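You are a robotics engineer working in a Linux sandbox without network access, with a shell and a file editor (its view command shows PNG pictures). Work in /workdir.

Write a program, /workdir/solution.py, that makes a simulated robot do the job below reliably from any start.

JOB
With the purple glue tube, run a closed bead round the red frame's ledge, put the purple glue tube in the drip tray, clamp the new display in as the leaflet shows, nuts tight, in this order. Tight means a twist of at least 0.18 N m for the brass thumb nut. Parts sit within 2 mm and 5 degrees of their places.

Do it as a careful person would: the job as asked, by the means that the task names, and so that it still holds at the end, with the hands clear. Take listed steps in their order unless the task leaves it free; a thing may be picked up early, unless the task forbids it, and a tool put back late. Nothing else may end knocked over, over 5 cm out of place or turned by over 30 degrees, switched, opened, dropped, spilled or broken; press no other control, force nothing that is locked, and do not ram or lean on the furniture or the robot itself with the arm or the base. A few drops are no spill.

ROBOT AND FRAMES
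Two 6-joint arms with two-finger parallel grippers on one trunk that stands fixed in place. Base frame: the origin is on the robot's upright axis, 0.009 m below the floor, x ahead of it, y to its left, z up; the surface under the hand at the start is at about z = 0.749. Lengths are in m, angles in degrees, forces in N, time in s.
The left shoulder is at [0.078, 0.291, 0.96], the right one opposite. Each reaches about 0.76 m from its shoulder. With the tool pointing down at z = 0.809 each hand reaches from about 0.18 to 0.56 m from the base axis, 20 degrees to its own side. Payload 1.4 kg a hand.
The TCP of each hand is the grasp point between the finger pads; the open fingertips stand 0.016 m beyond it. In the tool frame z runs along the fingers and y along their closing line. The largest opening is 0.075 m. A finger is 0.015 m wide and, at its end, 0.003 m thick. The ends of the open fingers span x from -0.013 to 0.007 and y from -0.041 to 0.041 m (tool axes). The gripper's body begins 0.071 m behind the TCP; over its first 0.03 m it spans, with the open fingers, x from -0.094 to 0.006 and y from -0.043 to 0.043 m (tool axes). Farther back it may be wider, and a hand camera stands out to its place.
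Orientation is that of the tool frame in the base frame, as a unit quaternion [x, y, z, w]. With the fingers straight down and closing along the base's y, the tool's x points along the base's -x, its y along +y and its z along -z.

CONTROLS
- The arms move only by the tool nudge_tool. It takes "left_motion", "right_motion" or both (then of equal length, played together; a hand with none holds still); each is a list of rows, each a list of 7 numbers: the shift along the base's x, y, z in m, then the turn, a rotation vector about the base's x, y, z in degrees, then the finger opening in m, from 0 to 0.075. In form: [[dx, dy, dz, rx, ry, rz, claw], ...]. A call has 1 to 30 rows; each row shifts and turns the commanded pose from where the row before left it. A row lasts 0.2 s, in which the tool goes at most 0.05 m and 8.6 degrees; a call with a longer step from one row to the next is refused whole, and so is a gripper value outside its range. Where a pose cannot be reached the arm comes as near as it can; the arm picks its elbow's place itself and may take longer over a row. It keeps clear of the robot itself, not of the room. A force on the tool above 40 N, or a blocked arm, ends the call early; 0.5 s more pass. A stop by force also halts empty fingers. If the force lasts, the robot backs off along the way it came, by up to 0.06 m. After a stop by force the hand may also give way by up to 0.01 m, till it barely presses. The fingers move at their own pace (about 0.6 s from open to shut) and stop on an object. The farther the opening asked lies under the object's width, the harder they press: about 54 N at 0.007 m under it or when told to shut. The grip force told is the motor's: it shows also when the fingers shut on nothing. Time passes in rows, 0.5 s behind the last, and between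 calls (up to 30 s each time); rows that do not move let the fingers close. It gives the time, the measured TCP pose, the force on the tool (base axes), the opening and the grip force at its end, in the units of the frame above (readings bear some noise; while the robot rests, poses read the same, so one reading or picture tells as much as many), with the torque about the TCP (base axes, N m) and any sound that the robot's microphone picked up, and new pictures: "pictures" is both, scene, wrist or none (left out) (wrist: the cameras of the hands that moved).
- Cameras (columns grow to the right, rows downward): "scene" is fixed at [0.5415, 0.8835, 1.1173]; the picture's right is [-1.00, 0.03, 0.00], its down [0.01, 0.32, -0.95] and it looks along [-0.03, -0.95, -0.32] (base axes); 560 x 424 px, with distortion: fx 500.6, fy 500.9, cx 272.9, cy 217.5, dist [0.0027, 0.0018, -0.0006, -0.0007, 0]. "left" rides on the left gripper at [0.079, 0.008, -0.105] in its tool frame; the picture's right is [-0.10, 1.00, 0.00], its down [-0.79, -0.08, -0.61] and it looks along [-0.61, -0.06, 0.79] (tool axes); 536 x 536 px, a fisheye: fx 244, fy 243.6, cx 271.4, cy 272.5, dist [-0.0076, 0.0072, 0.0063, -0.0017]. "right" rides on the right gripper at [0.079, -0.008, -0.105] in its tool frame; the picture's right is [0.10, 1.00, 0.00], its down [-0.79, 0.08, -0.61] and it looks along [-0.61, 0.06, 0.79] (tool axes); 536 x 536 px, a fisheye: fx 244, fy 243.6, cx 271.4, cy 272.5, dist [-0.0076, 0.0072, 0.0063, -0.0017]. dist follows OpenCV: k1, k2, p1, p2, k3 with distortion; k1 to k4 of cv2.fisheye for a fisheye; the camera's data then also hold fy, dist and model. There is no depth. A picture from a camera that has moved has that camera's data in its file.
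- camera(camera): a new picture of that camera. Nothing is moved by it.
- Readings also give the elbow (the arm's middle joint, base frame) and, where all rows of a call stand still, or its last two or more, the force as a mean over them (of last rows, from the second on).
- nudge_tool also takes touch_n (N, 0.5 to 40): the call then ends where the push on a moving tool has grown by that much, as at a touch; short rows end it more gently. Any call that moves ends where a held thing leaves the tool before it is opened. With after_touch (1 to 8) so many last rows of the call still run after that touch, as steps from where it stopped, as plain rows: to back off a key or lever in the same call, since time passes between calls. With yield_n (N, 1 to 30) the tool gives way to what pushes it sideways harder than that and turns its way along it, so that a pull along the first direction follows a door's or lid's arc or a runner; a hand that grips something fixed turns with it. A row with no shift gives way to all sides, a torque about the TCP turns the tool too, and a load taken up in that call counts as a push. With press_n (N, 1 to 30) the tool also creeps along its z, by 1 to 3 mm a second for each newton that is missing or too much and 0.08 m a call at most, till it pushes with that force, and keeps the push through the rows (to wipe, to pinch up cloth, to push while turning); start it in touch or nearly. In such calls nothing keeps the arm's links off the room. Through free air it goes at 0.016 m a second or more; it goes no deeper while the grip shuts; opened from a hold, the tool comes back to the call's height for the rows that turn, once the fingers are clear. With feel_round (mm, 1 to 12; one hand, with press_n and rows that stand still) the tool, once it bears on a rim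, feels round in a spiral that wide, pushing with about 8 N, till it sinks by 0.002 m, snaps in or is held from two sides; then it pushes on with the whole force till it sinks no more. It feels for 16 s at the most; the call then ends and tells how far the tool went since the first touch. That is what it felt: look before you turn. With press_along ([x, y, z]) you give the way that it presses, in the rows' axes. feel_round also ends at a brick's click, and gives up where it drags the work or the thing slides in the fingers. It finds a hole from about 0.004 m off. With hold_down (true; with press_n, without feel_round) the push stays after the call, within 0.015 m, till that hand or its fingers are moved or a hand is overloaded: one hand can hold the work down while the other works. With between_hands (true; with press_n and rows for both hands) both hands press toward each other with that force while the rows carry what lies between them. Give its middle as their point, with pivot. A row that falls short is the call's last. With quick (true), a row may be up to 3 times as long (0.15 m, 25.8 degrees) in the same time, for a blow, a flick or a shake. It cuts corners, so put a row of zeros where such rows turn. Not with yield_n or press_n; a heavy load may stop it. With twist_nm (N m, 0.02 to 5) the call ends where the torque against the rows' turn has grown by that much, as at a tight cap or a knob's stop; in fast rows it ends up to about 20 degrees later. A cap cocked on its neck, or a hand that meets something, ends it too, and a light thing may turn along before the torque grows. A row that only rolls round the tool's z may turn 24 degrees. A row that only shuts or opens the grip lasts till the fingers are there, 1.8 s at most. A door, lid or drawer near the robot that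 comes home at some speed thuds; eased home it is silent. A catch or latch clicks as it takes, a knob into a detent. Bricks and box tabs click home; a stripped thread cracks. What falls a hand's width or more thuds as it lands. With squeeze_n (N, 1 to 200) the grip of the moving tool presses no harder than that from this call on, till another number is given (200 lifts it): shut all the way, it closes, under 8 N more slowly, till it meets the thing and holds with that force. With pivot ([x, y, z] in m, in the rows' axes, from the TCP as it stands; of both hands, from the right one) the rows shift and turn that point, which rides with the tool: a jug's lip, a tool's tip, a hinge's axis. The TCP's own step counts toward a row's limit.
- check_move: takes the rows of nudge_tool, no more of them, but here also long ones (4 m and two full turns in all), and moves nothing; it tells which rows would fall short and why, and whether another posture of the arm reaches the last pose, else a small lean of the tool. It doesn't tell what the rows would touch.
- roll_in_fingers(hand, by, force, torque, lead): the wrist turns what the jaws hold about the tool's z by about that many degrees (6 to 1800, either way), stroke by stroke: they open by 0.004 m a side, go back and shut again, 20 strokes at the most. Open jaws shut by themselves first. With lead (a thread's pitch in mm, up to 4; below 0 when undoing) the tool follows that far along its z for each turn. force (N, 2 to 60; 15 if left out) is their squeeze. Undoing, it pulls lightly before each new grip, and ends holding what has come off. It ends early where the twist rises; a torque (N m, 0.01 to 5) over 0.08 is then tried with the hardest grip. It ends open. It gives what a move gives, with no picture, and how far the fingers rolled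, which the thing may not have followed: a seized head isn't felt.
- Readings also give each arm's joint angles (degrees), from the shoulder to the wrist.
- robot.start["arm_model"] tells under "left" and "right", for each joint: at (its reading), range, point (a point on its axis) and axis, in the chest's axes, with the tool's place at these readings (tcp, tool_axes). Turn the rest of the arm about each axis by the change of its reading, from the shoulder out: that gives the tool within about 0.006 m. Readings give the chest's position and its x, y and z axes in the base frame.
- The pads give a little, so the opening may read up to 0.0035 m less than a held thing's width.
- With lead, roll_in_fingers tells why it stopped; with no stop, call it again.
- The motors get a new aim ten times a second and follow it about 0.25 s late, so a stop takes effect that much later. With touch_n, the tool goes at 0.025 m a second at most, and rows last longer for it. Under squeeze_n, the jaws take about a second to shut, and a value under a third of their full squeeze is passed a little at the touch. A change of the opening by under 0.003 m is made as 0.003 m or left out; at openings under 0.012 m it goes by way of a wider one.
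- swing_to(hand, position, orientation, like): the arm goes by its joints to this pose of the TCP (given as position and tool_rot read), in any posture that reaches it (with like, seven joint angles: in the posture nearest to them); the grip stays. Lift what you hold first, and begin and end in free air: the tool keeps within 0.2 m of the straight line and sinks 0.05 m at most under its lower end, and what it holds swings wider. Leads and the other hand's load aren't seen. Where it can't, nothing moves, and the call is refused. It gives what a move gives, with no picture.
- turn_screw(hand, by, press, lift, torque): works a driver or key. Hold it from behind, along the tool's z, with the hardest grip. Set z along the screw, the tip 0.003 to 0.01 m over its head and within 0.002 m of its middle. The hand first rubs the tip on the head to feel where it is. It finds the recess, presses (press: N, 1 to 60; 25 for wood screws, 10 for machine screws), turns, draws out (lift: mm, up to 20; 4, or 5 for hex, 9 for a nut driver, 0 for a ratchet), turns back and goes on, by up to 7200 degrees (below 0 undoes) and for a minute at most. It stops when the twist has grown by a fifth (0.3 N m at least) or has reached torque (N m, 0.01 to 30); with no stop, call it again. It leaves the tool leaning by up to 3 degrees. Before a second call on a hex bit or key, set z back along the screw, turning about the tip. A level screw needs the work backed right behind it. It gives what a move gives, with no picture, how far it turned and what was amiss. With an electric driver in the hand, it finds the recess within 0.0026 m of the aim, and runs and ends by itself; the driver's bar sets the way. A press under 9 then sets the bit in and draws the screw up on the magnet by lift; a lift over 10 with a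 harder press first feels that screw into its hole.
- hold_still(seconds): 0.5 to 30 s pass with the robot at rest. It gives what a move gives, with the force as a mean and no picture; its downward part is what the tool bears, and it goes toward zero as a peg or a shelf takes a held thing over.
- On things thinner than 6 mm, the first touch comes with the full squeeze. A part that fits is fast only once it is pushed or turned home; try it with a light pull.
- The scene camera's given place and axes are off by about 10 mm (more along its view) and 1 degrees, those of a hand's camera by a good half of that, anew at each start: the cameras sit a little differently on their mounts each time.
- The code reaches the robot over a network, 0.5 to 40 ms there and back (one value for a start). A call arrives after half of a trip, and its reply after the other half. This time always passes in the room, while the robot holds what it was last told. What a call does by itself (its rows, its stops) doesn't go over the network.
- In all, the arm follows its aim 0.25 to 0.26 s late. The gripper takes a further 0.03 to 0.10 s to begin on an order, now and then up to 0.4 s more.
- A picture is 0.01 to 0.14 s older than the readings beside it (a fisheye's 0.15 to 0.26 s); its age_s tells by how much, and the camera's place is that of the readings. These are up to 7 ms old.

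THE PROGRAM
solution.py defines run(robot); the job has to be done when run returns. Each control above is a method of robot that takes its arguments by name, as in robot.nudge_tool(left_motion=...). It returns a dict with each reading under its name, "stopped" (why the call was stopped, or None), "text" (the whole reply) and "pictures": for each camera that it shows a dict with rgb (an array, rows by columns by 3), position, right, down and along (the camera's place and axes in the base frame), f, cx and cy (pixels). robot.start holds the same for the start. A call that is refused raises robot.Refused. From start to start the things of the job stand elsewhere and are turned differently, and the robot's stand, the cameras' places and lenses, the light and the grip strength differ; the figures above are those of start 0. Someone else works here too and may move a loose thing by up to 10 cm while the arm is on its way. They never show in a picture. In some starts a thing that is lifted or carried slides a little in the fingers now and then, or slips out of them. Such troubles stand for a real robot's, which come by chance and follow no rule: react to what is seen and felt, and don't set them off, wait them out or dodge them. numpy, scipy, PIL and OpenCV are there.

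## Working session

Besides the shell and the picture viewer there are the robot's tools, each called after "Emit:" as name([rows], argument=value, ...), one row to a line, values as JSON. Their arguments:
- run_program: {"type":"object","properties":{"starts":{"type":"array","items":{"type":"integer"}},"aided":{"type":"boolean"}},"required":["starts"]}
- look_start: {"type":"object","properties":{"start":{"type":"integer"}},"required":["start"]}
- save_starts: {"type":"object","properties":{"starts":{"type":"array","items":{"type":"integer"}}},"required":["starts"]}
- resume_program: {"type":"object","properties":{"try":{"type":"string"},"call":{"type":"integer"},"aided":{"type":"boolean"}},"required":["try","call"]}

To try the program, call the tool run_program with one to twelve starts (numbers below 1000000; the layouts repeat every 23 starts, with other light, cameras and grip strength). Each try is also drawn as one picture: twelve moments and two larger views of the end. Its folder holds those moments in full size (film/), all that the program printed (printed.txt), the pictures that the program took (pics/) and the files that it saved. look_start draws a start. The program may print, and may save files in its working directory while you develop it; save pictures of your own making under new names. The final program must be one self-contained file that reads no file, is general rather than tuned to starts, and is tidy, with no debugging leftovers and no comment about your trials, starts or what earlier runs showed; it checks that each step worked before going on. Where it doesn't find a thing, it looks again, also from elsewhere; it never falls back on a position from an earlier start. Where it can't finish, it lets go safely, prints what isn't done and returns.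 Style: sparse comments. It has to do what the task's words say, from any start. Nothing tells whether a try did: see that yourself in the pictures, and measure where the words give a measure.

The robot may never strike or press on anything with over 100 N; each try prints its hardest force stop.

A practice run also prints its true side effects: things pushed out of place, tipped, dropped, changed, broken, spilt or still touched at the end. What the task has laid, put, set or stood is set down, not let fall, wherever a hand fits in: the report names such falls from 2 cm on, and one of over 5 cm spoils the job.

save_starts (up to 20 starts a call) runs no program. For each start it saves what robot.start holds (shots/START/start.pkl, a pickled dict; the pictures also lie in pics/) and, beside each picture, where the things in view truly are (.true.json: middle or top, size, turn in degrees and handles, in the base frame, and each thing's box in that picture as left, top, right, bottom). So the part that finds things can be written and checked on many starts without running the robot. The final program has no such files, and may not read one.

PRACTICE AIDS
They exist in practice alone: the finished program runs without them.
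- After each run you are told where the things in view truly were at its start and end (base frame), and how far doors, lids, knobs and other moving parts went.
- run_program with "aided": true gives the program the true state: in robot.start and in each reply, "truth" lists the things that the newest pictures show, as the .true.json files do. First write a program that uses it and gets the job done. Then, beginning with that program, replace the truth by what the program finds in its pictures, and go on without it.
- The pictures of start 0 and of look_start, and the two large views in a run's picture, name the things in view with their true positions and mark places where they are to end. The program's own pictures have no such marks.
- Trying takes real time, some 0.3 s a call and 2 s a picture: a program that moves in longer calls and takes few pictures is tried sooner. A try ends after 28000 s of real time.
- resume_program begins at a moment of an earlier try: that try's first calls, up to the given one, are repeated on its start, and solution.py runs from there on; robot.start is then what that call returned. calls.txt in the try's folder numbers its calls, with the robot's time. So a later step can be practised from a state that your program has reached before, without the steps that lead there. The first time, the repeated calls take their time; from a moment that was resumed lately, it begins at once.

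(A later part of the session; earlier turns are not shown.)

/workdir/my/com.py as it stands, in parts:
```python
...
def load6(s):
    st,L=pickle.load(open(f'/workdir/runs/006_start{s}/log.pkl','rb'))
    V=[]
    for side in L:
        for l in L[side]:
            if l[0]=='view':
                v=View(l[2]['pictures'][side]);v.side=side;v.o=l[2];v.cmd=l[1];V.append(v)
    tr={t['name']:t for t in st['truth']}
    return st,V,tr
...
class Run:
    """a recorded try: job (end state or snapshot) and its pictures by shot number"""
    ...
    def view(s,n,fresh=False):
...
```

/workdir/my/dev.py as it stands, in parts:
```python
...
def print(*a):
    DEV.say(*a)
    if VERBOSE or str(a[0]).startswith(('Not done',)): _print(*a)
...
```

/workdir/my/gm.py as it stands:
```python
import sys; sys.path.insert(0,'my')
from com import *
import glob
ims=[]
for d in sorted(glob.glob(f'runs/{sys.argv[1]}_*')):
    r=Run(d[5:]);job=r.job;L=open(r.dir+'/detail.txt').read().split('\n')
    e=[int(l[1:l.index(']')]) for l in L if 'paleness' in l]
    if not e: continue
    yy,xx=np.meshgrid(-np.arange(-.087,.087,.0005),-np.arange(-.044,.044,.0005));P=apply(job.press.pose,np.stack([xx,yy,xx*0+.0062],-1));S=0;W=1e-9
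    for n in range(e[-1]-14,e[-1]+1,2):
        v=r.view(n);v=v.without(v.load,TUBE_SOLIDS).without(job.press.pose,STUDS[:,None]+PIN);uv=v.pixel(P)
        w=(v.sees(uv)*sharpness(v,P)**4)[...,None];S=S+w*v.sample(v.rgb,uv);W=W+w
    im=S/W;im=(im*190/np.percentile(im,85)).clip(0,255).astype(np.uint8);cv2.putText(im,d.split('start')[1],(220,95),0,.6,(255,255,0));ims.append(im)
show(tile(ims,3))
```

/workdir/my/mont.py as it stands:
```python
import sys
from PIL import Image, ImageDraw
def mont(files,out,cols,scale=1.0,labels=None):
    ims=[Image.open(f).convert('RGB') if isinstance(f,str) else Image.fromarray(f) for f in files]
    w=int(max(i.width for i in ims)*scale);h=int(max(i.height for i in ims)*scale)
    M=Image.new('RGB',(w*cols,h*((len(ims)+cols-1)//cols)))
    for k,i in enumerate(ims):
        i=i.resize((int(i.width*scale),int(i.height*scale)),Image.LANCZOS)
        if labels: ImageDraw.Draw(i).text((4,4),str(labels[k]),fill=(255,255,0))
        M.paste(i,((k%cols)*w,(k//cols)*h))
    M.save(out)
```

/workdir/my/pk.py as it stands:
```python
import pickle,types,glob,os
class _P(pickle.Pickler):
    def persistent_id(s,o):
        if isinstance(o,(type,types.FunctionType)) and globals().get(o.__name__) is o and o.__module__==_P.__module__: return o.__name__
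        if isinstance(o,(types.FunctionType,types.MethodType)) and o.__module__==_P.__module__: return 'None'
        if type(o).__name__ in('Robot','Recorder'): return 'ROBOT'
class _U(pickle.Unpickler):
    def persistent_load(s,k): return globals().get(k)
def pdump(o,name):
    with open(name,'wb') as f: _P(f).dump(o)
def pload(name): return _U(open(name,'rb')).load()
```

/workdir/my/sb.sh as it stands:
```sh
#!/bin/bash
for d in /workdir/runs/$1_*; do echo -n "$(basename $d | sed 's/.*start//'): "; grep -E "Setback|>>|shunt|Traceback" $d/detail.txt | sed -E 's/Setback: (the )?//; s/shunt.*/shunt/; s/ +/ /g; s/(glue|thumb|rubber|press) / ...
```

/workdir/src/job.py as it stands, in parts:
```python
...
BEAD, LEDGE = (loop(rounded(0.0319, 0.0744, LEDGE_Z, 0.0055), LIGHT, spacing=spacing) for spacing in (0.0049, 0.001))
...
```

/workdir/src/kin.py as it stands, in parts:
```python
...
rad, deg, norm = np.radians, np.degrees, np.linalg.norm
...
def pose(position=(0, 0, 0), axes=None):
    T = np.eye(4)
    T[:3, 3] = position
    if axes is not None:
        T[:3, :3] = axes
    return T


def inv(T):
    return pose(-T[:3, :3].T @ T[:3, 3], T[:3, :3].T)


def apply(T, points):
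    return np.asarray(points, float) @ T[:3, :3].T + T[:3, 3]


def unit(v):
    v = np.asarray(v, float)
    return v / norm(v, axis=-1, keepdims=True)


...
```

Emit:
run_program(starts=[46,48,50,51,57,59,60,61,62,63,64,68], aided=true)

```text
start 46: the program ran to its end; ended at 2013 s after 1621 calls; force stops 0; side effects: none; picture: runs/044_start46/film.png
truly, at the start (base frame, m): purple glue tube middle [0.619, 0.012, 0.837], turned 13.0 degrees; red frame middle [0.506, 0.077, 0.764], turned 174.0 degrees; drip top [0.692, 0.205, 0.752], turned -94.0 degrees; new display middle [0.476, 0.345, 0.761], turned 170.0 degrees; rubber press pad middle [0.58, 0.328, 0.765], turned -100.0 degrees; clear press plate middle [0.507, -0.112, 0.778], turned 179.0 degrees; brass thumb nut middle [0.481, 0.203, 0.758], turned -50.0 degrees; brass thumb nut middle [0.707, 0.045, 0.755], turned -76.0 degrees; brass thumb nut middle [0.333, -0.117, 0.755], turned 22.0 degrees; brass thumb nut middle [0.5, -0.32, 0.755], turned -46.0 degrees; clamp rest middle [0.497, -0.158, 0.754], turned -96.0 degrees; display rest middle [0.525, 0.337, 0.754], turned -100.0 degrees; glue stand middle [0.619, 0.012, 0.779], turned -77.0 degrees; teal mister middle [0.489, -0.388, 0.802], turned -96.0 degrees; drip tray middle [0.692, 0.205, 0.757], turned -94.0 degrees; cleaning caddy middle [0.361, -0.456, 0.765], turned -96.0 degrees
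truly, at the end (base frame, m): purple glue tube middle [0.674, 0.234, 0.763], turned -7.0 degrees; red frame middle [0.503, 0.077, 0.766], turned 171.0 degrees; drip top [0.692, 0.206, 0.752], turned -93.0 degrees; new display middle [0.503, 0.076, 0.769], turned 171.0 degrees; rubber press pad middle [0.496, 0.079, 0.774], turned 78.0 degrees; clear press plate middle [0.507, 0.077, 0.795], turned -96.0 degrees; brass thumb nut middle [0.562, 0.138, 0.791], turned 15.0 degrees; brass thumb nut middle [0.707, 0.045, 0.755], turned -76.0 degrees; brass thumb nut middle [0.433, 0.234, 0.761], turned -86.0 degrees; brass thumb nut middle [0.5, -0.32, 0.755], turned -46.0 degrees; cleaning caddy middle [0.361, -0.456, 0.765], turned -96.0 degrees; yellow lens brush middle [0.47, -0.467, 0.8], turned -96.0 degrees; teal mister middle [0.489, -0.388, 0.802], turned -96.0 degrees; orange squeegee middle [0.473, -0.543, 0.779], turned -76.0 degrees; red dust blower middle [0.581, -0.468, 0.807], turned -96.0 degrees; blue swab tube middle [0.59, -0.384, 0.789], turned -96.0 degrees
Not done: thumb nut 2 onto its stud
0:87.0 1:955.6 2:991.3 3:1174.3 4:1256.7 5:1405.6 6:1516.6 7:1699.1 8:1982.0 pics 348 cpu 212

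start 48: the program ran to its end; ended at 4893 s after 3727 calls; force stops 0; side effects: none; picture: runs/044_start48/film.png
truly, at the start (base frame, m): purple glue tube middle [0.613, -0.109, 0.828], turned -17.0 degrees; red frame middle [0.431, -0.045, 0.754], turned 179.0 degrees; drip top [0.584, 0.172, 0.743], turned -80.0 degrees; new display middle [0.331, 0.164, 0.752], turned 179.0 degrees; rubber press pad middle [0.436, 0.163, 0.756], turned -91.0 degrees; clear press plate middle [0.597, -0.296, 0.764], turned 112.0 degrees; brass thumb nut middle [0.286, -0.341, 0.746], turned 10.0 degrees; brass thumb nut middle [0.35, -0.168, 0.746], turned 157.0 degrees; brass thumb nut middle [0.388, -0.292, 0.752], turned 66.0 degrees; brass thumb nut middle [0.524, -0.076, 0.746], turned 3.0 degrees; display rest middle [0.381, 0.164, 0.745], turned -91.0 degrees; clamp rest middle [0.457, -0.331, 0.745], turned -81.0 degrees; teal mister middle [0.454, -0.51, 0.793], turned -91.0 degrees; glue stand middle [0.613, -0.109, 0.77], turned -107.0 degrees; drip tray middle [0.584, 0.172, 0.748], turned -80.0 degrees; blue swab tube middle [0.554, -0.497, 0.78], turned -91.0 degrees
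truly, at the end (base frame, m): purple glue tube middle [0.584, 0.161, 0.754], turned 2.0 degrees; red frame middle [0.43, -0.044, 0.754], turned 179.0 degrees; drip top [0.584, 0.172, 0.743], turned -80.0 degrees; new display middle [0.429, -0.044, 0.756], turned 179.0 degrees; rubber press pad middle [0.43, -0.044, 0.762], turned -91.0 degrees; clear press plate middle [0.43, -0.044, 0.783], turned 89.0 degrees; brass thumb nut middle [0.382, 0.022, 0.781], turned -36.0 degrees; brass thumb nut middle [0.38, -0.11, 0.781], turned 44.0 degrees; brass thumb nut middle [0.48, -0.112, 0.781], turned 40.0 degrees; brass thumb nut middle [0.482, 0.02, 0.781], turned -106.0 degrees; teal mister middle [0.454, -0.51, 0.793], turned -91.0 degrees; cleaning caddy middle [0.333, -0.589, 0.756], turned -91.0 degrees; yellow lens brush middle [0.443, -0.59, 0.791], turned -91.0 degrees; blue port board middle [0.495, 0.483, 0.754], turned -91.0 degrees; clamp rest middle [0.457, -0.331, 0.745], turned -81.0 degrees; spares rest middle [0.495, 0.528, 0.745], turned -91.0 degrees
0:91.9 1:2647.1 2:2685.6 3:2765.9 4:2858.8 5:3030.9 6:3115.7 7:3290.7 8:3389.6 9:3577.2 10:3807.5 11:3996.8 12:4105.8 13:4281.8 14:4887.2 pics 741 cpu 351

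start 50: the program ran to its end; ended at 2546 s after 1870 calls; force stops 0; side effects: none; picture: runs/044_start50/film.png
truly, at the start (base frame, m): purple glue tube middle [0.542, 0.017, 0.826], turned -1.0 degrees; red frame middle [0.394, 0.083, 0.753], turned 176.0 degrees; drip top [0.555, 0.297, 0.741], turned -101.0 degrees; new display middle [0.314, 0.338, 0.751], turned 163.0 degrees; rubber press pad middle [0.414, 0.308, 0.754], turned -107.0 degrees; clear press plate middle [0.535, -0.144, 0.764], turned -100.0 degrees; brass thumb nut middle [0.3, 0.103, 0.744], turned 19.0 degrees; brass thumb nut middle [0.25, 0.117, 0.744], turned -174.0 degrees; brass thumb nut middle [0.293, -0.069, 0.75], turned 95.0 degrees; brass thumb nut middle [0.461, -0.297, 0.744], turned 115.0 degrees; display rest middle [0.361, 0.324, 0.744], turned -107.0 degrees; yellow lens brush middle [0.379, -0.462, 0.79], turned -94.0 degrees; teal mister middle [0.394, -0.383, 0.792], turned -94.0 degrees; cleaning caddy middle [0.269, -0.455, 0.754], turned -94.0 degrees; orange squeegee middle [0.384, -0.538, 0.768], turned -74.0 degrees; red dust blower middle [0.489, -0.459, 0.796], turned -94.0 degrees
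truly, at the end (base frame, m): purple glue tube middle [0.552, 0.293, 0.752], turned 3.0 degrees; red frame middle [0.394, 0.083, 0.753], turned 176.0 degrees; drip top [0.555, 0.297, 0.741], turned -101.0 degrees; new display middle [0.394, 0.082, 0.755], turned 176.0 degrees; rubber press pad middle [0.393, 0.081, 0.761], turned 86.0 degrees; clear press plate middle [0.394, 0.082, 0.782], turned -94.0 degrees; brass thumb nut middle [0.448, 0.146, 0.78], turned 153.0 degrees; brass thumb nut middle [0.225, 0.056, 0.744], turned 177.0 degrees; brass thumb nut middle [0.34, 0.02, 0.781], turned -40.0 degrees; brass thumb nut middle [0.44, 0.014, 0.781], turned -94.0 degrees; yellow lens brush middle [0.379, -0.462, 0.79], turned -94.0 degrees; cleaning caddy middle [0.269, -0.455, 0.754], turned -94.0 degrees; teal mister middle [0.394, -0.383, 0.792], turned -94.0 degrees; orange squeegee middle [0.384, -0.538, 0.768], turned -74.0 degrees; display rest middle [0.361, 0.324, 0.744], turned -107.0 degrees; red dust blower middle [0.489, -0.459, 0.796], turned -94.0 degrees
Not done: thumb nut 4 onto its stud
0:91.7 1:925.3 2:965.0 3:1047.4 4:1127.7 5:1260.0 6:1366.7 7:1537.7 8:1656.5 9:1834.1 10:2175.2 11:2360.3 12:2541.5 pics 371 cpu 200

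start 51: the program ran to its end; ended at 3523 s after 2609 calls; force stops 0; side effects: none; picture: runs/044_start51/film.png
truly, at the start (base frame, m): purple glue tube middle [0.708, 0.135, 0.826], turned -2.0 degrees; red frame middle [0.524, 0.126, 0.753], turned -178.0 degrees; drip top [0.682, 0.348, 0.741], turned -82.0 degrees; new display middle [0.414, 0.364, 0.751], turned -177.0 degrees; rubber press pad middle [0.519, 0.37, 0.754], turned -87.0 degrees; clear press plate middle [0.661, -0.105, 0.766], turned -121.0 degrees; brass thumb nut middle [0.43, 0.108, 0.744], turned 158.0 degrees; brass thumb nut middle [0.439, 0.043, 0.744], turned 52.0 degrees; brass thumb nut middle [0.365, -0.161, 0.744], turned 171.0 degrees; brass thumb nut middle [0.46, -0.269, 0.744], turned 162.0 degrees; display rest middle [0.464, 0.367, 0.744], turned -87.0 degrees; cleaning caddy middle [0.453, -0.422, 0.754], turned -88.0 degrees; yellow lens brush middle [0.563, -0.418, 0.79], turned -88.0 degrees; teal mister middle [0.57, -0.338, 0.792], turned -88.0 degrees; orange squeegee middle [0.575, -0.493, 0.768], turned -68.0 degrees; drip tray middle [0.682, 0.348, 0.746], turned -82.0 degrees
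truly, at the end (base frame, m): purple glue tube middle [0.674, 0.355, 0.752], turned 4.0 degrees; red frame middle [0.524, 0.125, 0.753], turned -178.0 degrees; drip top [0.682, 0.348, 0.741], turned -82.0 degrees; new display middle [0.524, 0.125, 0.755], turned -178.0 degrees; rubber press pad middle [0.523, 0.126, 0.76], turned -88.0 degrees; clear press plate middle [0.523, 0.125, 0.782], turned -88.0 degrees; brass thumb nut middle [0.571, 0.193, 0.779], turned 149.0 degrees; brass thumb nut middle [0.476, 0.058, 0.78], turned 67.0 degrees; brass thumb nut middle [0.576, 0.061, 0.779], turned -165.0 degrees; brass thumb nut middle [0.472, 0.19, 0.78], turned 64.0 degrees; cleaning caddy middle [0.453, -0.422, 0.754], turned -88.0 degrees; display rest middle [0.464, 0.367, 0.744], turned -87.0 degrees; yellow lens brush middle [0.563, -0.418, 0.79], turned -88.0 degrees; teal mister middle [0.57, -0.338, 0.792], turned -88.0 degrees; orange squeegee middle [0.575, -0.493, 0.768], turned -68.0 degrees; red dust blower middle [0.672, -0.405, 0.796], turned -88.0 degrees
0:86.2 1:1053.1 2:1086.3 3:1201.3 4:1267.3 5:1511.0 6:1699.0 7:1869.9 8:1983.4 9:2165.1 10:2246.5 11:2452.9 12:2623.4 13:2796.5 14:3518.4 pics 411 cpu 223

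start 57: the program ran to its end; ended at 3252 s after 2344 calls; force stops 0; side effects: none; picture: runs/044_start57/film.png
truly, at the start (base frame, m): purple glue tube middle [0.564, 0.116, 0.834], turned 2.0 degrees; red frame middle [0.435, 0.145, 0.76], turned -177.0 degrees; drip top [0.638, 0.289, 0.749], turned -87.0 degrees; new display middle [0.374, 0.383, 0.758], turned -173.0 degrees; rubber press pad middle [0.478, 0.396, 0.762], turned -83.0 degrees; clear press plate middle [0.53, -0.164, 0.772], turned 103.0 degrees; brass thumb nut middle [0.277, -0.043, 0.752], turned 131.0 degrees; brass thumb nut middle [0.521, 0.005, 0.753], turned -101.0 degrees; brass thumb nut middle [0.646, -0.029, 0.752], turned -66.0 degrees; brass thumb nut middle [0.312, 0.075, 0.752], turned 142.0 degrees; cleaning caddy middle [0.37, -0.404, 0.762], turned -87.0 degrees; yellow lens brush middle [0.48, -0.399, 0.797], turned -87.0 degrees; teal mister middle [0.486, -0.318, 0.799], turned -87.0 degrees; orange squeegee middle [0.493, -0.473, 0.776], turned -67.0 degrees; display rest middle [0.424, 0.389, 0.751], turned -83.0 degrees; red dust blower middle [0.589, -0.384, 0.804], turned -87.0 degrees
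truly, at the end (base frame, m): purple glue tube middle [0.634, 0.293, 0.76], turned -12.0 degrees; red frame middle [0.435, 0.145, 0.76], turned -178.0 degrees; drip top [0.638, 0.289, 0.749], turned -87.0 degrees; new display middle [0.434, 0.145, 0.763], turned -178.0 degrees; rubber press pad middle [0.435, 0.145, 0.768], turned 92.0 degrees; clear press plate middle [0.436, 0.145, 0.789], turned 93.0 degrees; brass thumb nut middle [0.382, 0.209, 0.787], turned 89.0 degrees; brass thumb nut middle [0.482, 0.213, 0.787], turned -154.0 degrees; brass thumb nut middle [0.488, 0.081, 0.787], turned -153.0 degrees; brass thumb nut middle [0.388, 0.077, 0.787], turned -78.0 degrees; cleaning caddy middle [0.37, -0.404, 0.762], turned -87.0 degrees; display rest middle [0.424, 0.389, 0.751], turned -83.0 degrees; yellow lens brush middle [0.48, -0.399, 0.797], turned -87.0 degrees; orange squeegee middle [0.493, -0.473, 0.776], turned -67.0 degrees; teal mister middle [0.486, -0.318, 0.799], turned -87.0 degrees; blue port board middle [0.468, 0.676, 0.76], turned -87.0 degrees
0:98.6 1:999.5 2:1035.6 3:1161.0 4:1247.7 5:1436.2 6:1565.8 7:1746.1 8:1833.1 9:1994.6 10:2180.7 11:2377.0 12:2463.9 13:2641.0 14:3248.2 pics 374 cpu 197

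start 59: the program ran to its end; ended at 6592 s after 5450 calls; force stops 0; side effects: dp glue broken; picture: runs/044_start59/film.png
truly, at the start (base frame, m): purple glue tube middle [0.671, 0.014, 0.828], turned 4.0 degrees; red frame middle [0.502, 0.101, 0.755], turned 175.0 degrees; drip top [0.672, 0.196, 0.743], turned -78.0 degrees; new display middle [0.413, 0.349, 0.752], turned 174.0 degrees; rubber press pad middle [0.518, 0.337, 0.756], turned -96.0 degrees; clear press plate middle [0.629, -0.138, 0.769], turned -12.0 degrees; brass thumb nut middle [0.396, -0.276, 0.746], turned -32.0 degrees; brass thumb nut middle [0.371, 0.129, 0.746], turned -88.0 degrees; brass thumb nut middle [0.351, -0.133, 0.746], turned -141.0 degrees; brass thumb nut middle [0.506, -0.047, 0.752], turned -110.0 degrees; clamp rest middle [0.547, -0.123, 0.745], turned -95.0 degrees; teal mister middle [0.489, -0.365, 0.793], turned -95.0 degrees; display rest middle [0.463, 0.343, 0.745], turned -96.0 degrees; cleaning caddy middle [0.362, -0.434, 0.756], turned -95.0 degrees; yellow lens brush middle [0.471, -0.444, 0.791], turned -95.0 degrees; blue swab tube middle [0.59, -0.359, 0.78], turned -95.0 degrees
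truly, at the end (base frame, m): purple glue tube middle [0.674, 0.197, 0.753], turned 1.0 degrees; red frame middle [0.503, 0.101, 0.755], turned 175.0 degrees; drip top [0.672, 0.196, 0.743], turned -78.0 degrees; new display middle [0.502, 0.101, 0.757], turned 175.0 degrees; rubber press pad middle [0.503, 0.1, 0.762], turned -95.0 degrees; clear press plate middle [0.503, 0.1, 0.784], turned 85.0 degrees; brass thumb nut middle [0.546, 0.03, 0.781], turned 64.0 degrees; brass thumb nut middle [0.558, 0.162, 0.781], turned -6.0 degrees; brass thumb nut middle [0.446, 0.04, 0.781], turned 157.0 degrees; brass thumb nut middle [0.459, 0.171, 0.781], turned 46.0 degrees; cleaning caddy middle [0.362, -0.434, 0.756], turned -95.0 degrees; yellow lens brush middle [0.471, -0.444, 0.791], turned -95.0 degrees; teal mister middle [0.489, -0.365, 0.793], turned -95.0 degrees; display rest middle [0.463, 0.343, 0.745], turned -96.0 degrees; orange squeegee middle [0.474, -0.519, 0.77], turned -75.0 degrees; red dust blower middle [0.582, -0.444, 0.798], turned -95.0 degrees
0:92.2 1:3819.5 2:3861.5 3:3958.5 4:4031.5 5:4609.4 6:4713.8 7:4905.6 8:5024.3 9:5198.1 10:5335.1 11:5524.9 12:5697.5 13:5876.3 14:6587.8 pics 1093 cpu 488

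start 60: the program ran to its end; ended at 2929 s after 2109 calls; force stops 0; side effects: none; picture: runs/044_start60/film.png
truly, at the start (base frame, m): purple glue tube middle [0.525, -0.152, 0.821], turned -45.0 degrees; red frame middle [0.427, -0.11, 0.747], turned 173.0 degrees; drip top [0.596, 0.018, 0.735], turned -97.0 degrees; new display middle [0.371, 0.141, 0.745], turned 162.0 degrees; rubber press pad middle [0.471, 0.109, 0.748], turned -108.0 degrees; clear press plate middle [0.531, -0.372, 0.757], turned 100.0 degrees; brass thumb nut middle [0.418, -0.514, 0.738], turned 50.0 degrees; brass thumb nut middle [0.334, -0.207, 0.738], turned 5.0 degrees; brass thumb nut middle [0.293, -0.021, 0.738], turned 101.0 degrees; brass thumb nut middle [0.357, -0.034, 0.738], turned -142.0 degrees; clamp rest middle [0.392, -0.355, 0.738], turned -94.0 degrees; display rest middle [0.419, 0.126, 0.738], turned -108.0 degrees; glue stand middle [0.525, -0.152, 0.762], turned -136.0 degrees; drip tray middle [0.596, 0.018, 0.74], turned -97.0 degrees; teal mister middle [0.403, -0.576, 0.786], turned -97.0 degrees; blue swab tube middle [0.504, -0.572, 0.772], turned -97.0 degrees
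truly, at the end (base frame, m): purple glue tube middle [0.598, 0.013, 0.747], turned 4.0 degrees; red frame middle [0.427, -0.11, 0.747], turned 173.0 degrees; drip top [0.596, 0.018, 0.735], turned -97.0 degrees; new display middle [0.427, -0.11, 0.749], turned 173.0 degrees; rubber press pad middle [0.428, -0.11, 0.755], turned -97.0 degrees; clear press plate middle [0.428, -0.11, 0.776], turned -97.0 degrees; brass thumb nut middle [0.385, -0.039, 0.774], turned -64.0 degrees; brass thumb nut middle [0.37, -0.17, 0.774], turned -74.0 degrees; brass thumb nut middle [0.469, -0.182, 0.773], turned 33.0 degrees; brass thumb nut middle [0.485, -0.051, 0.773], turned -120.0 degrees; teal mister middle [0.403, -0.576, 0.786], turned -97.0 degrees; clamp rest middle [0.392, -0.355, 0.738], turned -94.0 degrees; yellow lens brush middle [0.383, -0.654, 0.784], turned -97.0 degrees; cleaning caddy middle [0.274, -0.641, 0.748], turned -97.0 degrees; blue swab tube middle [0.504, -0.572, 0.772], turned -97.0 degrees; red dust blower middle [0.494, -0.657, 0.79], turned -97.0 degrees
0:93.4 1:958.0 2:994.7 3:1086.3 4:1159.1 5:1296.8 6:1398.6 7:1577.4 8:1666.9 9:1839.4 10:1936.3 11:2117.2 12:2212.7 13:2388.8 14:2923.6 pics 355 cpu 179

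start 61: the program ran to its end; ended at 5029 s after 3917 calls; force stops 0; side effects: none; picture: runs/044_start61/film.png
truly, at the start (base frame, m): purple glue tube middle [0.664, -0.058, 0.821], turned -34.0 degrees; red frame middle [0.481, -0.043, 0.748], turned 174.0 degrees; drip top [0.66, 0.13, 0.736], turned -94.0 degrees; new display middle [0.41, 0.207, 0.746], turned 166.0 degrees; rubber press pad middle [0.512, 0.181, 0.749], turned -104.0 degrees; clear press plate middle [0.686, -0.264, 0.758], turned -14.0 degrees; brass thumb nut middle [0.424, -0.351, 0.745], turned -111.0 degrees; brass thumb nut middle [0.564, -0.048, 0.739], turned -176.0 degrees; brass thumb nut middle [0.4, 0.012, 0.739], turned -127.0 degrees; brass thumb nut middle [0.306, -0.297, 0.739], turned -114.0 degrees; display rest middle [0.458, 0.195, 0.739], turned -104.0 degrees; clamp rest middle [0.536, -0.289, 0.739], turned -92.0 degrees; drip tray middle [0.66, 0.13, 0.741], turned -94.0 degrees; teal mister middle [0.464, -0.508, 0.787], turned -96.0 degrees
truly, at the end (base frame, m): purple glue tube middle [0.659, 0.134, 0.747], turned -18.0 degrees; red frame middle [0.481, -0.043, 0.748], turned 174.0 degrees; drip top [0.66, 0.13, 0.736], turned -94.0 degrees; new display middle [0.482, -0.043, 0.75], turned 174.0 degrees; rubber press pad middle [0.48, -0.044, 0.755], turned -96.0 degrees; clear press plate middle [0.482, -0.043, 0.777], turned 84.0 degrees; brass thumb nut middle [0.524, -0.113, 0.774], turned -172.0 degrees; brass thumb nut middle [0.438, 0.028, 0.774], turned -152.0 degrees; brass thumb nut middle [0.538, 0.018, 0.774], turned -145.0 degrees; brass thumb nut middle [0.425, -0.103, 0.774], turned -15.0 degrees; cleaning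 caddy middle [0.336, -0.576, 0.749], turned -96.0 degrees; teal mister middle [0.464, -0.508, 0.787], turned -96.0 degrees; yellow lens brush middle [0.445, -0.587, 0.785], turned -96.0 degrees; orange squeegee middle [0.448, -0.662, 0.763], turned -76.0 degrees; blue swab tube middle [0.565, -0.503, 0.773], turned -96.0 degrees; red dust blower middle [0.556, -0.588, 0.791], turned -96.0 degrees
0:89.5 1:2641.9 2:2678.0 3:2761.5 4:2846.8 5:2967.0 6:3143.8 7:3344.6 8:3428.0 9:3594.8 10:3776.2 11:3957.3 12:4061.7 13:4245.7 14:5022.9 pics 719 cpu 335

start 62: the program ran to its end; ended at 1386 s after 1244 calls; force stops 0; side effects: dp nut0 is still touched; picture: runs/044_start62/film.png
truly, at the start (base frame, m): purple glue tube middle [0.556, -0.089, 0.829], turned -22.0 degrees; red frame middle [0.392, 0.015, 0.755], turned 175.0 degrees; drip top [0.592, 0.101, 0.744], turned -109.0 degrees; new display middle [0.347, 0.254, 0.753], turned -176.0 degrees; rubber press pad middle [0.452, 0.261, 0.757], turned -86.0 degrees; clear press plate middle [0.397, -0.209, 0.77], turned -99.0 degrees; brass thumb nut middle [0.308, -0.059, 0.75], turned -27.0 degrees; brass thumb nut middle [0.338, -0.347, 0.747], turned 145.0 degrees; brass thumb nut middle [0.586, -0.194, 0.747], turned 139.0 degrees; brass thumb nut middle [0.278, -0.181, 0.753], turned 30.0 degrees; display rest middle [0.397, 0.258, 0.746], turned -86.0 degrees; clamp rest middle [0.343, -0.201, 0.746], turned -99.0 degrees; glue stand middle [0.556, -0.089, 0.771], turned -112.0 degrees; drip tray middle [0.592, 0.101, 0.749], turned -109.0 degrees; teal mister middle [0.378, -0.451, 0.794], turned -95.0 degrees; blue swab tube middle [0.479, -0.445, 0.781], turned -95.0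 degrees
truly, at the end (base frame, m): purple glue tube middle [0.584, 0.098, 0.755], turned -13.0 degrees; red frame middle [0.392, 0.015, 0.755], turned 175.0 degrees; drip top [0.592, 0.101, 0.744], turned -109.0 degrees; new display middle [0.392, 0.015, 0.758], turned 175.0 degrees; rubber press pad middle [0.392, 0.015, 0.763], turned -95.0 degrees; clear press plate middle [0.392, 0.016, 0.784], turned -96.0 degrees; brass thumb nut middle [0.254, 0.452, 0.984], turned -172.0 degrees; brass thumb nut middle [0.338, -0.347, 0.747], turned 145.0 degrees; brass thumb nut middle [0.586, -0.194, 0.747], turned 139.0 degrees; brass thumb nut middle [0.278, -0.181, 0.753], turned 30.0 degrees; teal mister middle [0.378, -0.451, 0.794], turned -95.0 degrees; yellow lens brush middle [0.361, -0.53, 0.792], turned -95.0 degrees; cleaning caddy middle [0.251, -0.519, 0.757], turned -95.0 degrees; orange squeegee middle [0.364, -0.605, 0.771], turned -75.0 degrees; blue swab tube middle [0.479, -0.445, 0.781], turned -95.0 degrees; red dust blower middle [0.471, -0.53, 0.799], turned -95.0 degrees
Not done: thumb nut 1 onto its stud
0:87.8 1:911.9 2:948.5 3:1120.5 4:1191.4 5:1309.8 6:1372.8 pics 292 cpu 118

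start 63: the program ran to its end; ended at 4423 s after 3451 calls; force stops 0; side effects: none; picture: runs/044_start63/film.png
truly, at the start (base frame, m): purple glue tube middle [0.671, -0.072, 0.832], turned -5.0 degrees; red frame middle [0.487, -0.005, 0.758], turned -177.0 degrees; drip top [0.643, 0.126, 0.746], turned 82.0 degrees; new display middle [0.386, 0.244, 0.756], turned 176.0 degrees; rubber press pad middle [0.491, 0.236, 0.759], turned -94.0 degrees; clear press plate middle [0.465, -0.221, 0.772], turned -91.0 degrees; brass thumb nut middle [0.407, 0.017, 0.752], turned -108.0 degrees; brass thumb nut middle [0.397, -0.372, 0.749], turned 88.0 degrees; brass thumb nut middle [0.399, 0.075, 0.749], turned 113.0 degrees; brass thumb nut middle [0.387, -0.092, 0.749], turned -61.0 degrees; clamp rest middle [0.581, -0.258, 0.749], turned -89.0 degrees; blue port board middle [0.521, 0.526, 0.758], turned -87.0 degrees; spares rest middle [0.519, 0.571, 0.749], turned -87.0 degrees; green-striped battery middle [0.52, 0.62, 0.758], turned -87.0 degrees; display rest middle [0.436, 0.24, 0.749], turned -94.0 degrees; glue stand middle [0.671, -0.072, 0.773], turned -95.0 degrees
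truly, at the end (base frame, m): purple glue tube middle [0.642, 0.14, 0.758], turned -13.0 degrees; red frame middle [0.486, -0.005, 0.758], turned -178.0 degrees; drip top [0.642, 0.126, 0.746], turned 83.0 degrees; new display middle [0.486, -0.005, 0.76], turned -178.0 degrees; rubber press pad middle [0.486, -0.006, 0.766], turned -87.0 degrees; clear press plate middle [0.486, -0.005, 0.787], turned -88.0 degrees; brass thumb nut middle [0.54, -0.068, 0.784], turned -91.0 degrees; brass thumb nut middle [0.434, 0.059, 0.785], turned 179.0 degrees; brass thumb nut middle [0.534, 0.064, 0.784], turned 35.0 degrees; brass thumb nut middle [0.44, -0.073, 0.785], turned -77.0 degrees; cleaning caddy middle [0.421, -0.553, 0.759], turned -87.0 degrees; teal mister middle [0.537, -0.468, 0.797], turned -87.0 degrees; yellow lens brush middle [0.531, -0.548, 0.795], turned -87.0 degrees; display rest middle [0.436, 0.24, 0.749], turned -94.0 degrees; blue port board middle [0.521, 0.526, 0.758], turned -87.0 degrees; orange squeegee middle [0.544, -0.623, 0.773], turned -67.0 degrees
0:84.5 1:2344.4 2:2381.8 3:2462.1 4:2529.0 5:2656.7 6:2736.7 7:2915.4 8:2999.7 9:3172.6 10:3302.6 11:3481.5 12:3574.9 13:3748.6 14:4418.0 pics 699 cpu 299

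start 64: the program ran to its end; ended at 1849 s after 1525 calls; force stops 0; side effects: none; picture: runs/044_start64/film.png
truly, at the start (base frame, m): purple glue tube middle [0.626, -0.12, 0.836], turned -45.0 degrees; red frame middle [0.48, -0.039, 0.762], turned 174.0 degrees; drip top [0.668, 0.141, 0.751], turned -93.0 degrees; new display middle [0.423, 0.176, 0.76], turned 177.0 degrees; rubber press pad middle [0.528, 0.17, 0.764], turned -93.0 degrees; clear press plate middle [0.586, -0.299, 0.775], turned 155.0 degrees; brass thumb nut middle [0.404, -0.026, 0.757], turned -98.0 degrees; brass thumb nut middle [0.393, -0.405, 0.754], turned -114.0 degrees; brass thumb nut middle [0.443, -0.184, 0.76], turned 100.0 degrees; brass thumb nut middle [0.351, -0.052, 0.754], turned -55.0 degrees; clamp rest middle [0.47, -0.274, 0.753], turned -96.0 degrees; display rest middle [0.473, 0.173, 0.753], turned -93.0 degrees; glue stand middle [0.626, -0.12, 0.778], turned -135.0 degrees; teal mister middle [0.461, -0.504, 0.801], turned -96.0 degrees
truly, at the end (base frame, m): purple glue tube middle [0.67, 0.145, 0.762], turned -14.0 degrees; red frame middle [0.48, -0.039, 0.762], turned 174.0 degrees; drip top [0.668, 0.141, 0.751], turned -93.0 degrees; new display middle [0.48, -0.039, 0.765], turned 174.0 degrees; rubber press pad middle [0.48, -0.039, 0.77], turned -96.0 degrees; clear press plate middle [0.481, -0.038, 0.791], turned -96.0 degrees; brass thumb nut middle [0.16, -0.006, 0.056], turned 131.0 degrees; brass thumb nut middle [0.393, -0.405, 0.754], turned -114.0 degrees; brass thumb nut middle [0.443, -0.184, 0.76], turned 100.0 degrees; brass thumb nut middle [0.35, -0.052, 0.754], turned -54.0 degrees; cleaning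 caddy middle [0.334, -0.571, 0.764], turned -96.0 degrees; teal mister middle [0.461, -0.504, 0.801], turned -96.0 degrees; yellow lens brush middle [0.443, -0.583, 0.799], turned -96.0 degrees; orange squeegee middle [0.445, -0.659, 0.778], turned -76.0 degrees; blue swab tube middle [0.562, -0.5, 0.788], turned -96.0 degrees; red dust blower middle [0.553, -0.585, 0.806], turned -96.0 degrees
Not done: thumb nut 1 onto its stud
0:91.1 1:1159.8 2:1194.5 3:1340.8 4:1404.5 5:1555.4 6:1818.0 pics 327 cpu 217

start 68: the program ran to its end; ended at 4294 s after 3154 calls; force stops 0; side effects: none; picture: runs/044_start68/film.png
truly, at the start (base frame, m): purple glue tube middle [0.657, -0.009, 0.826], turned 12.0 degrees; red frame middle [0.539, -0.002, 0.752], turned 180.0 degrees; drip top [0.709, 0.187, 0.741], turned -90.0 degrees; new display middle [0.483, 0.204, 0.75], turned -172.0 degrees; rubber press pad middle [0.587, 0.219, 0.754], turned -82.0 degrees; clear press plate middle [0.644, -0.288, 0.767], turned -111.0 degrees; brass thumb nut middle [0.459, -0.078, 0.744], turned -150.0 degrees; brass thumb nut middle [0.4, -0.24, 0.744], turned -35.0 degrees; brass thumb nut middle [0.395, -0.346, 0.744], turned 43.0 degrees; brass thumb nut middle [0.447, -0.003, 0.744], turned -172.0 degrees; display rest middle [0.533, 0.211, 0.743], turned -82.0 degrees; clamp rest middle [0.589, -0.238, 0.743], turned -90.0 degrees; glue stand middle [0.657, -0.009, 0.768], turned -78.0 degrees
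truly, at the end (base frame, m): purple glue tube middle [0.71, 0.191, 0.752], turned -11.0 degrees; red frame middle [0.538, -0.003, 0.752], turned 180.0 degrees; drip top [0.709, 0.187, 0.741], turned -90.0 degrees; new display middle [0.539, -0.003, 0.755], turned 180.0 degrees; rubber press pad middle [0.537, -0.004, 0.76], turned -90.0 degrees; clear press plate middle [0.539, -0.003, 0.781], turned -90.0 degrees; brass thumb nut middle [0.489, -0.068, 0.779], turned 122.0 degrees; brass thumb nut middle [0.589, -0.068, 0.779], turned 65.0 degrees; brass thumb nut middle [0.489, 0.064, 0.779], turned 111.0 degrees; brass thumb nut middle [0.589, 0.064, 0.779], turned -177.0 degrees; cleaning caddy middle [0.448, -0.547, 0.754], turned -90.0 degrees; teal mister middle [0.568, -0.467, 0.791], turned -90.0 degrees; yellow lens brush middle [0.558, -0.547, 0.789], turned -90.0 degrees; orange squeegee middle [0.568, -0.622, 0.768], turned -70.0 degrees; blue swab tube middle [0.668, -0.453, 0.778], turned -90.0 degrees; clamp rest middle [0.589, -0.238, 0.743], turned -90.0 degrees
0:92.1 1:1496.4 2:1529.6 3:1634.1 4:1712.7 5:1909.4 6:2214.9 7:2446.7 8:2533.7 9:2713.5 10:2873.9 11:3099.3 12:3258.9 13:3464.4 14:4287.7 pics 436 cpu 279
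```

```bash
cd /workdir; my/sb.sh 044 | cut -c1-700; for s in 48 59 61 63 64 68; do echo $s; grep -h "paleness" runs/044_start$s/detail.txt | cut -c1-80 | head -3; done
```

```text
46:  | nut is not where it was.[321][344] | no hand can get at the nut.[348][348][348][348][348][348]
48:  | bead of does not close.[341][475]
50:  | nut is not where it was.[321] | >> stopped in row 3 (right hand): the held thing left the tool; the commanded pose i[324] | a move of the right arm was cut short (stopped in row 3 (right hand): the held thing[324] | >> stopped in row 3 (right hand): the held thing left the tool; the commanded pose i[327] | a move of the right arm was cut short (stopped in row 3 (right hand): the held thing[327] | >> stopped in row 3 (right hand): the held thing left the tool; the commanded pose i[330] | a move of the right arm was cut short (stopped in row 3 (right hand): the held thing[330] | >> stopped in row 8 (right hand): the held thing left the tool; the commanded pose i[333] | nut slipped out o
51:  | shunt[366]
57:  | shunt[320]
59:  | bead of does not close.[335][557][805] | tube cannot be made out in the hand.[845] | plate does not sit right.[921] | nut is not where it was.[998] | shunt[1046]
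60: 
61:  | bead of does not close.[329][463] | fingers missed the nut.[598] | nut is not where it was.[599]
62:  | display does not lie flush in the frame.[253] | >> left hand out of reach, approached as far as the arm can: row 3 (row 3: the arm w[292] | a move of the left arm was cut short (out of reach).[292] | >> left hand out of reach, approached as far as the arm can: row 1 (row 1: the arm w[292] | a move of the left arm was cut short (out of reach).[292] | >> left hand out of reach, approached as far as the arm can: row 1 (row 1: the arm w[292] | a move of the left arm was cut short (out of reach).[292] | >> left hand out of reach, approached as far as the arm can: row 1 (row 1: the arm w[292] | a move of the left arm was cut short (out of reach).[292] | >> left hand out of reach, approached
63:  | bead of does not close.[325][433][539]
64:  | >> stopped in row 5 (left hand): the held thing left the tool; the commanded pose is[241] | display slipped out of the fingers.[241] | >> heard: thud, thud[295] | >> stopped in row 8 (left hand): the held thing left the tool; the commanded pose is[295] | nut slipped out of the fingers.[295] | nut is not where it was.[301][306][311] | no hand can get at the nut.[327][327][327][327]
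68:  | >> stopped in row 7 (left hand): the held thing left the tool; the commanded pose is[308] | nut slipped out of the fingers.[308] | shunt[312] | nut is not where it was.[314] | shunt[318] | >> stopped in row 6 (right hand): the held thing left the tool; the commanded pose i[386] | nut slipped out of the fingers.[386] | fingers missed the nut.[407]
48
[227] paleness [27.8 36.3 66.  73.6 79.8] 123 near [ 2.7  3.8 18.8]
[281] paleness [27.5 36.5 59.2 66.4 68. ] 163 near [ 2.7  3.7 18.5]
[303] paleness [20.7 36.4 58.3 67.8 68.6] 75 near [ 2.7  3.7 18.7]
59
[243] paleness [16.9 25.4 58.1 73.4 74.3] 70 near [ 0.2  3.4 28.1]
[279] paleness [18.5 25.2 37.4 68.7 69.8] 182 near [ 2.3 14.9 28.9]
[307] paleness [17.6 26.5 38.  73.8 74.7] 178 near [ 2.8 14.4 26.7]
61
[225] paleness [23.5 31.7 63.  71.7 72.7] 130 near [ 2.5  3.3 15.7]
[265] paleness [23.8 32.4 64.8 72.7 73.5] 124 near [ 2.5  3.3 15.3]
[307] paleness [18.9 31.8 61.9 68.7 72.1] 123 near [ 2.5  3.3 15.3]
63
[245] paleness [23.2 27.1 35.  67.8 69.7] 84 near [ 2.4 20.5 28. ]
[271] paleness [20.8 27.6 40.6 69.8 72.8] 105 near [ 2.4 15.5 23. ]
[303] paleness [22.5 26.2 43.4 65.1 66.2] 98 near [ 2.3 16.6 22.7]
64
[235] paleness [22.2 28.8 37.5 44.4 46.7] 80 near [ 2.4 22.6 32. ]
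68
[249] paleness [23.2 32.2 43.9 50.8 52.5] 127 near [ 2.8  4.8 19.8]
```

```bash
cd /workdir && cat > my/wd.py <<'E'
import sys,re,glob; sys.path.insert(0,'my')
from com import *
for d in sorted(glob.glob('/workdir/runs/'+sys.argv[1])):
    r=Run(os.path.basename(d));L=[l.split() for l in open(d+'/detail.txt') if '] dose' in l];n=int(L[20][0][1:-1])
    e=apply(inv(r.job.press.pose),r.view(n-1).pose[:3,3]);h=apply(inv(r.job.press.pose),r.view(n).pose[:3,3])-BEAD['at'][20]
    print(d[14:].replace('_start',':'),'W d%.0f el%.0f az%.0f | H az%.0f'%(norm(e)*1000,deg(math.asin(unit(e)[2])),deg(math.atan2(e[1],e[0])),deg(math.atan2(h[1],h[0]))),'doses',len(L),'F',L[0][3],max(float(l[3]) for l in L),'op',L[0][4],L[-1][4])
E
python my/wd.py '04[34]_start*'; python my/gm.py 044 > /dev/null
```

```text
043:1 W d408 el42 az-88 | H az176 doses 85 F 21.4 23.0 op 0.0168 0.0165
043:10 W d410 el46 az-136 | H az93 doses 85 F 21.3 22.3 op 0.016 0.0142
043:12 W d409 el42 az-83 | H az-160 doses 86 F 23.1 24.8 op 0.0173 0.0163
043:15 W d331 el51 az-103 | H az177 doses 92 F 20.5 34.2 op 0.017 0.0136
043:19 W d412 el41 az-126 | H az110 doses 85 F 22.4 24.4 op 0.0167 0.0165
043:2 W d330 el42 az-74 | H az175 doses 124 F 22.2 40.0 op 0.0167 0.0091
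043:20 W d330 el53 az-92 | H az94 doses 87 F 23.6 26.4 op 0.0164 0.0161
043:3 W d406 el42 az-113 | H az133 doses 85 F 21.9 22.0 op 0.0172 0.017
043:6 W d334 el52 az-92 | H az94 doses 91 F 24.3 30.4 op 0.0168 0.0133
043:7 W d333 el51 az-103 | H az149 doses 87 F 21.1 26.6 op 0.016 0.0144
043:8 W d410 el42 az-122 | H az158 doses 85 F 21.5 22.9 op 0.0165 0.0162
043:9 W d333 el51 az-103 | H az154 doses 85 F 23.8 23.8 op 0.0174 0.017
044:46 W d409 el32 az-136 | H az136 doses 85 F 24.0 25.3 op 0.016 0.0149
044:48 W d409 el42 az-94 | H az175 doses 135 F 21.5 33.8 op 0.0165 0.0156
044:50 W d411 el35 az-149 | H az91 doses 85 F 21.4 23.2 op 0.0162 0.0159
044:51 W d406 el32 az-139 | H az134 doses 85 F 20.7 22.4 op 0.0171 0.0168
044:57 W d331 el28 az-140 | H az111 doses 85 F 24.1 24.1 op 0.0166 0.0164
044:59 W d402 el28 az-88 | H az-161 doses 246 F 25.1 52.6 op 0.0165 0.0131
044:60 W d328 el28 az125 | H az-95 doses 85 F 20.6 22.7 op 0.0172 0.017
044:61 W d330 el29 az-78 | H az176 doses 142 F 22.0 34.5 op 0.0168 0.0162
044:62 W d406 el35 az-151 | H az93 doses 85 F 24.0 24.0 op 0.0172 0.0172
044:63 W d407 el31 az-126 | H az152 doses 122 F 22.2 34.6 op 0.0168 0.0154
044:64 W d406 el31 az-120 | H az159 doses 85 F 24.1 24.1 op 0.016 0.016
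044:68 W d410 el43 az-95 | H az175 doses 85 F 20.7 22.7 op 0.0163 0.0152
```

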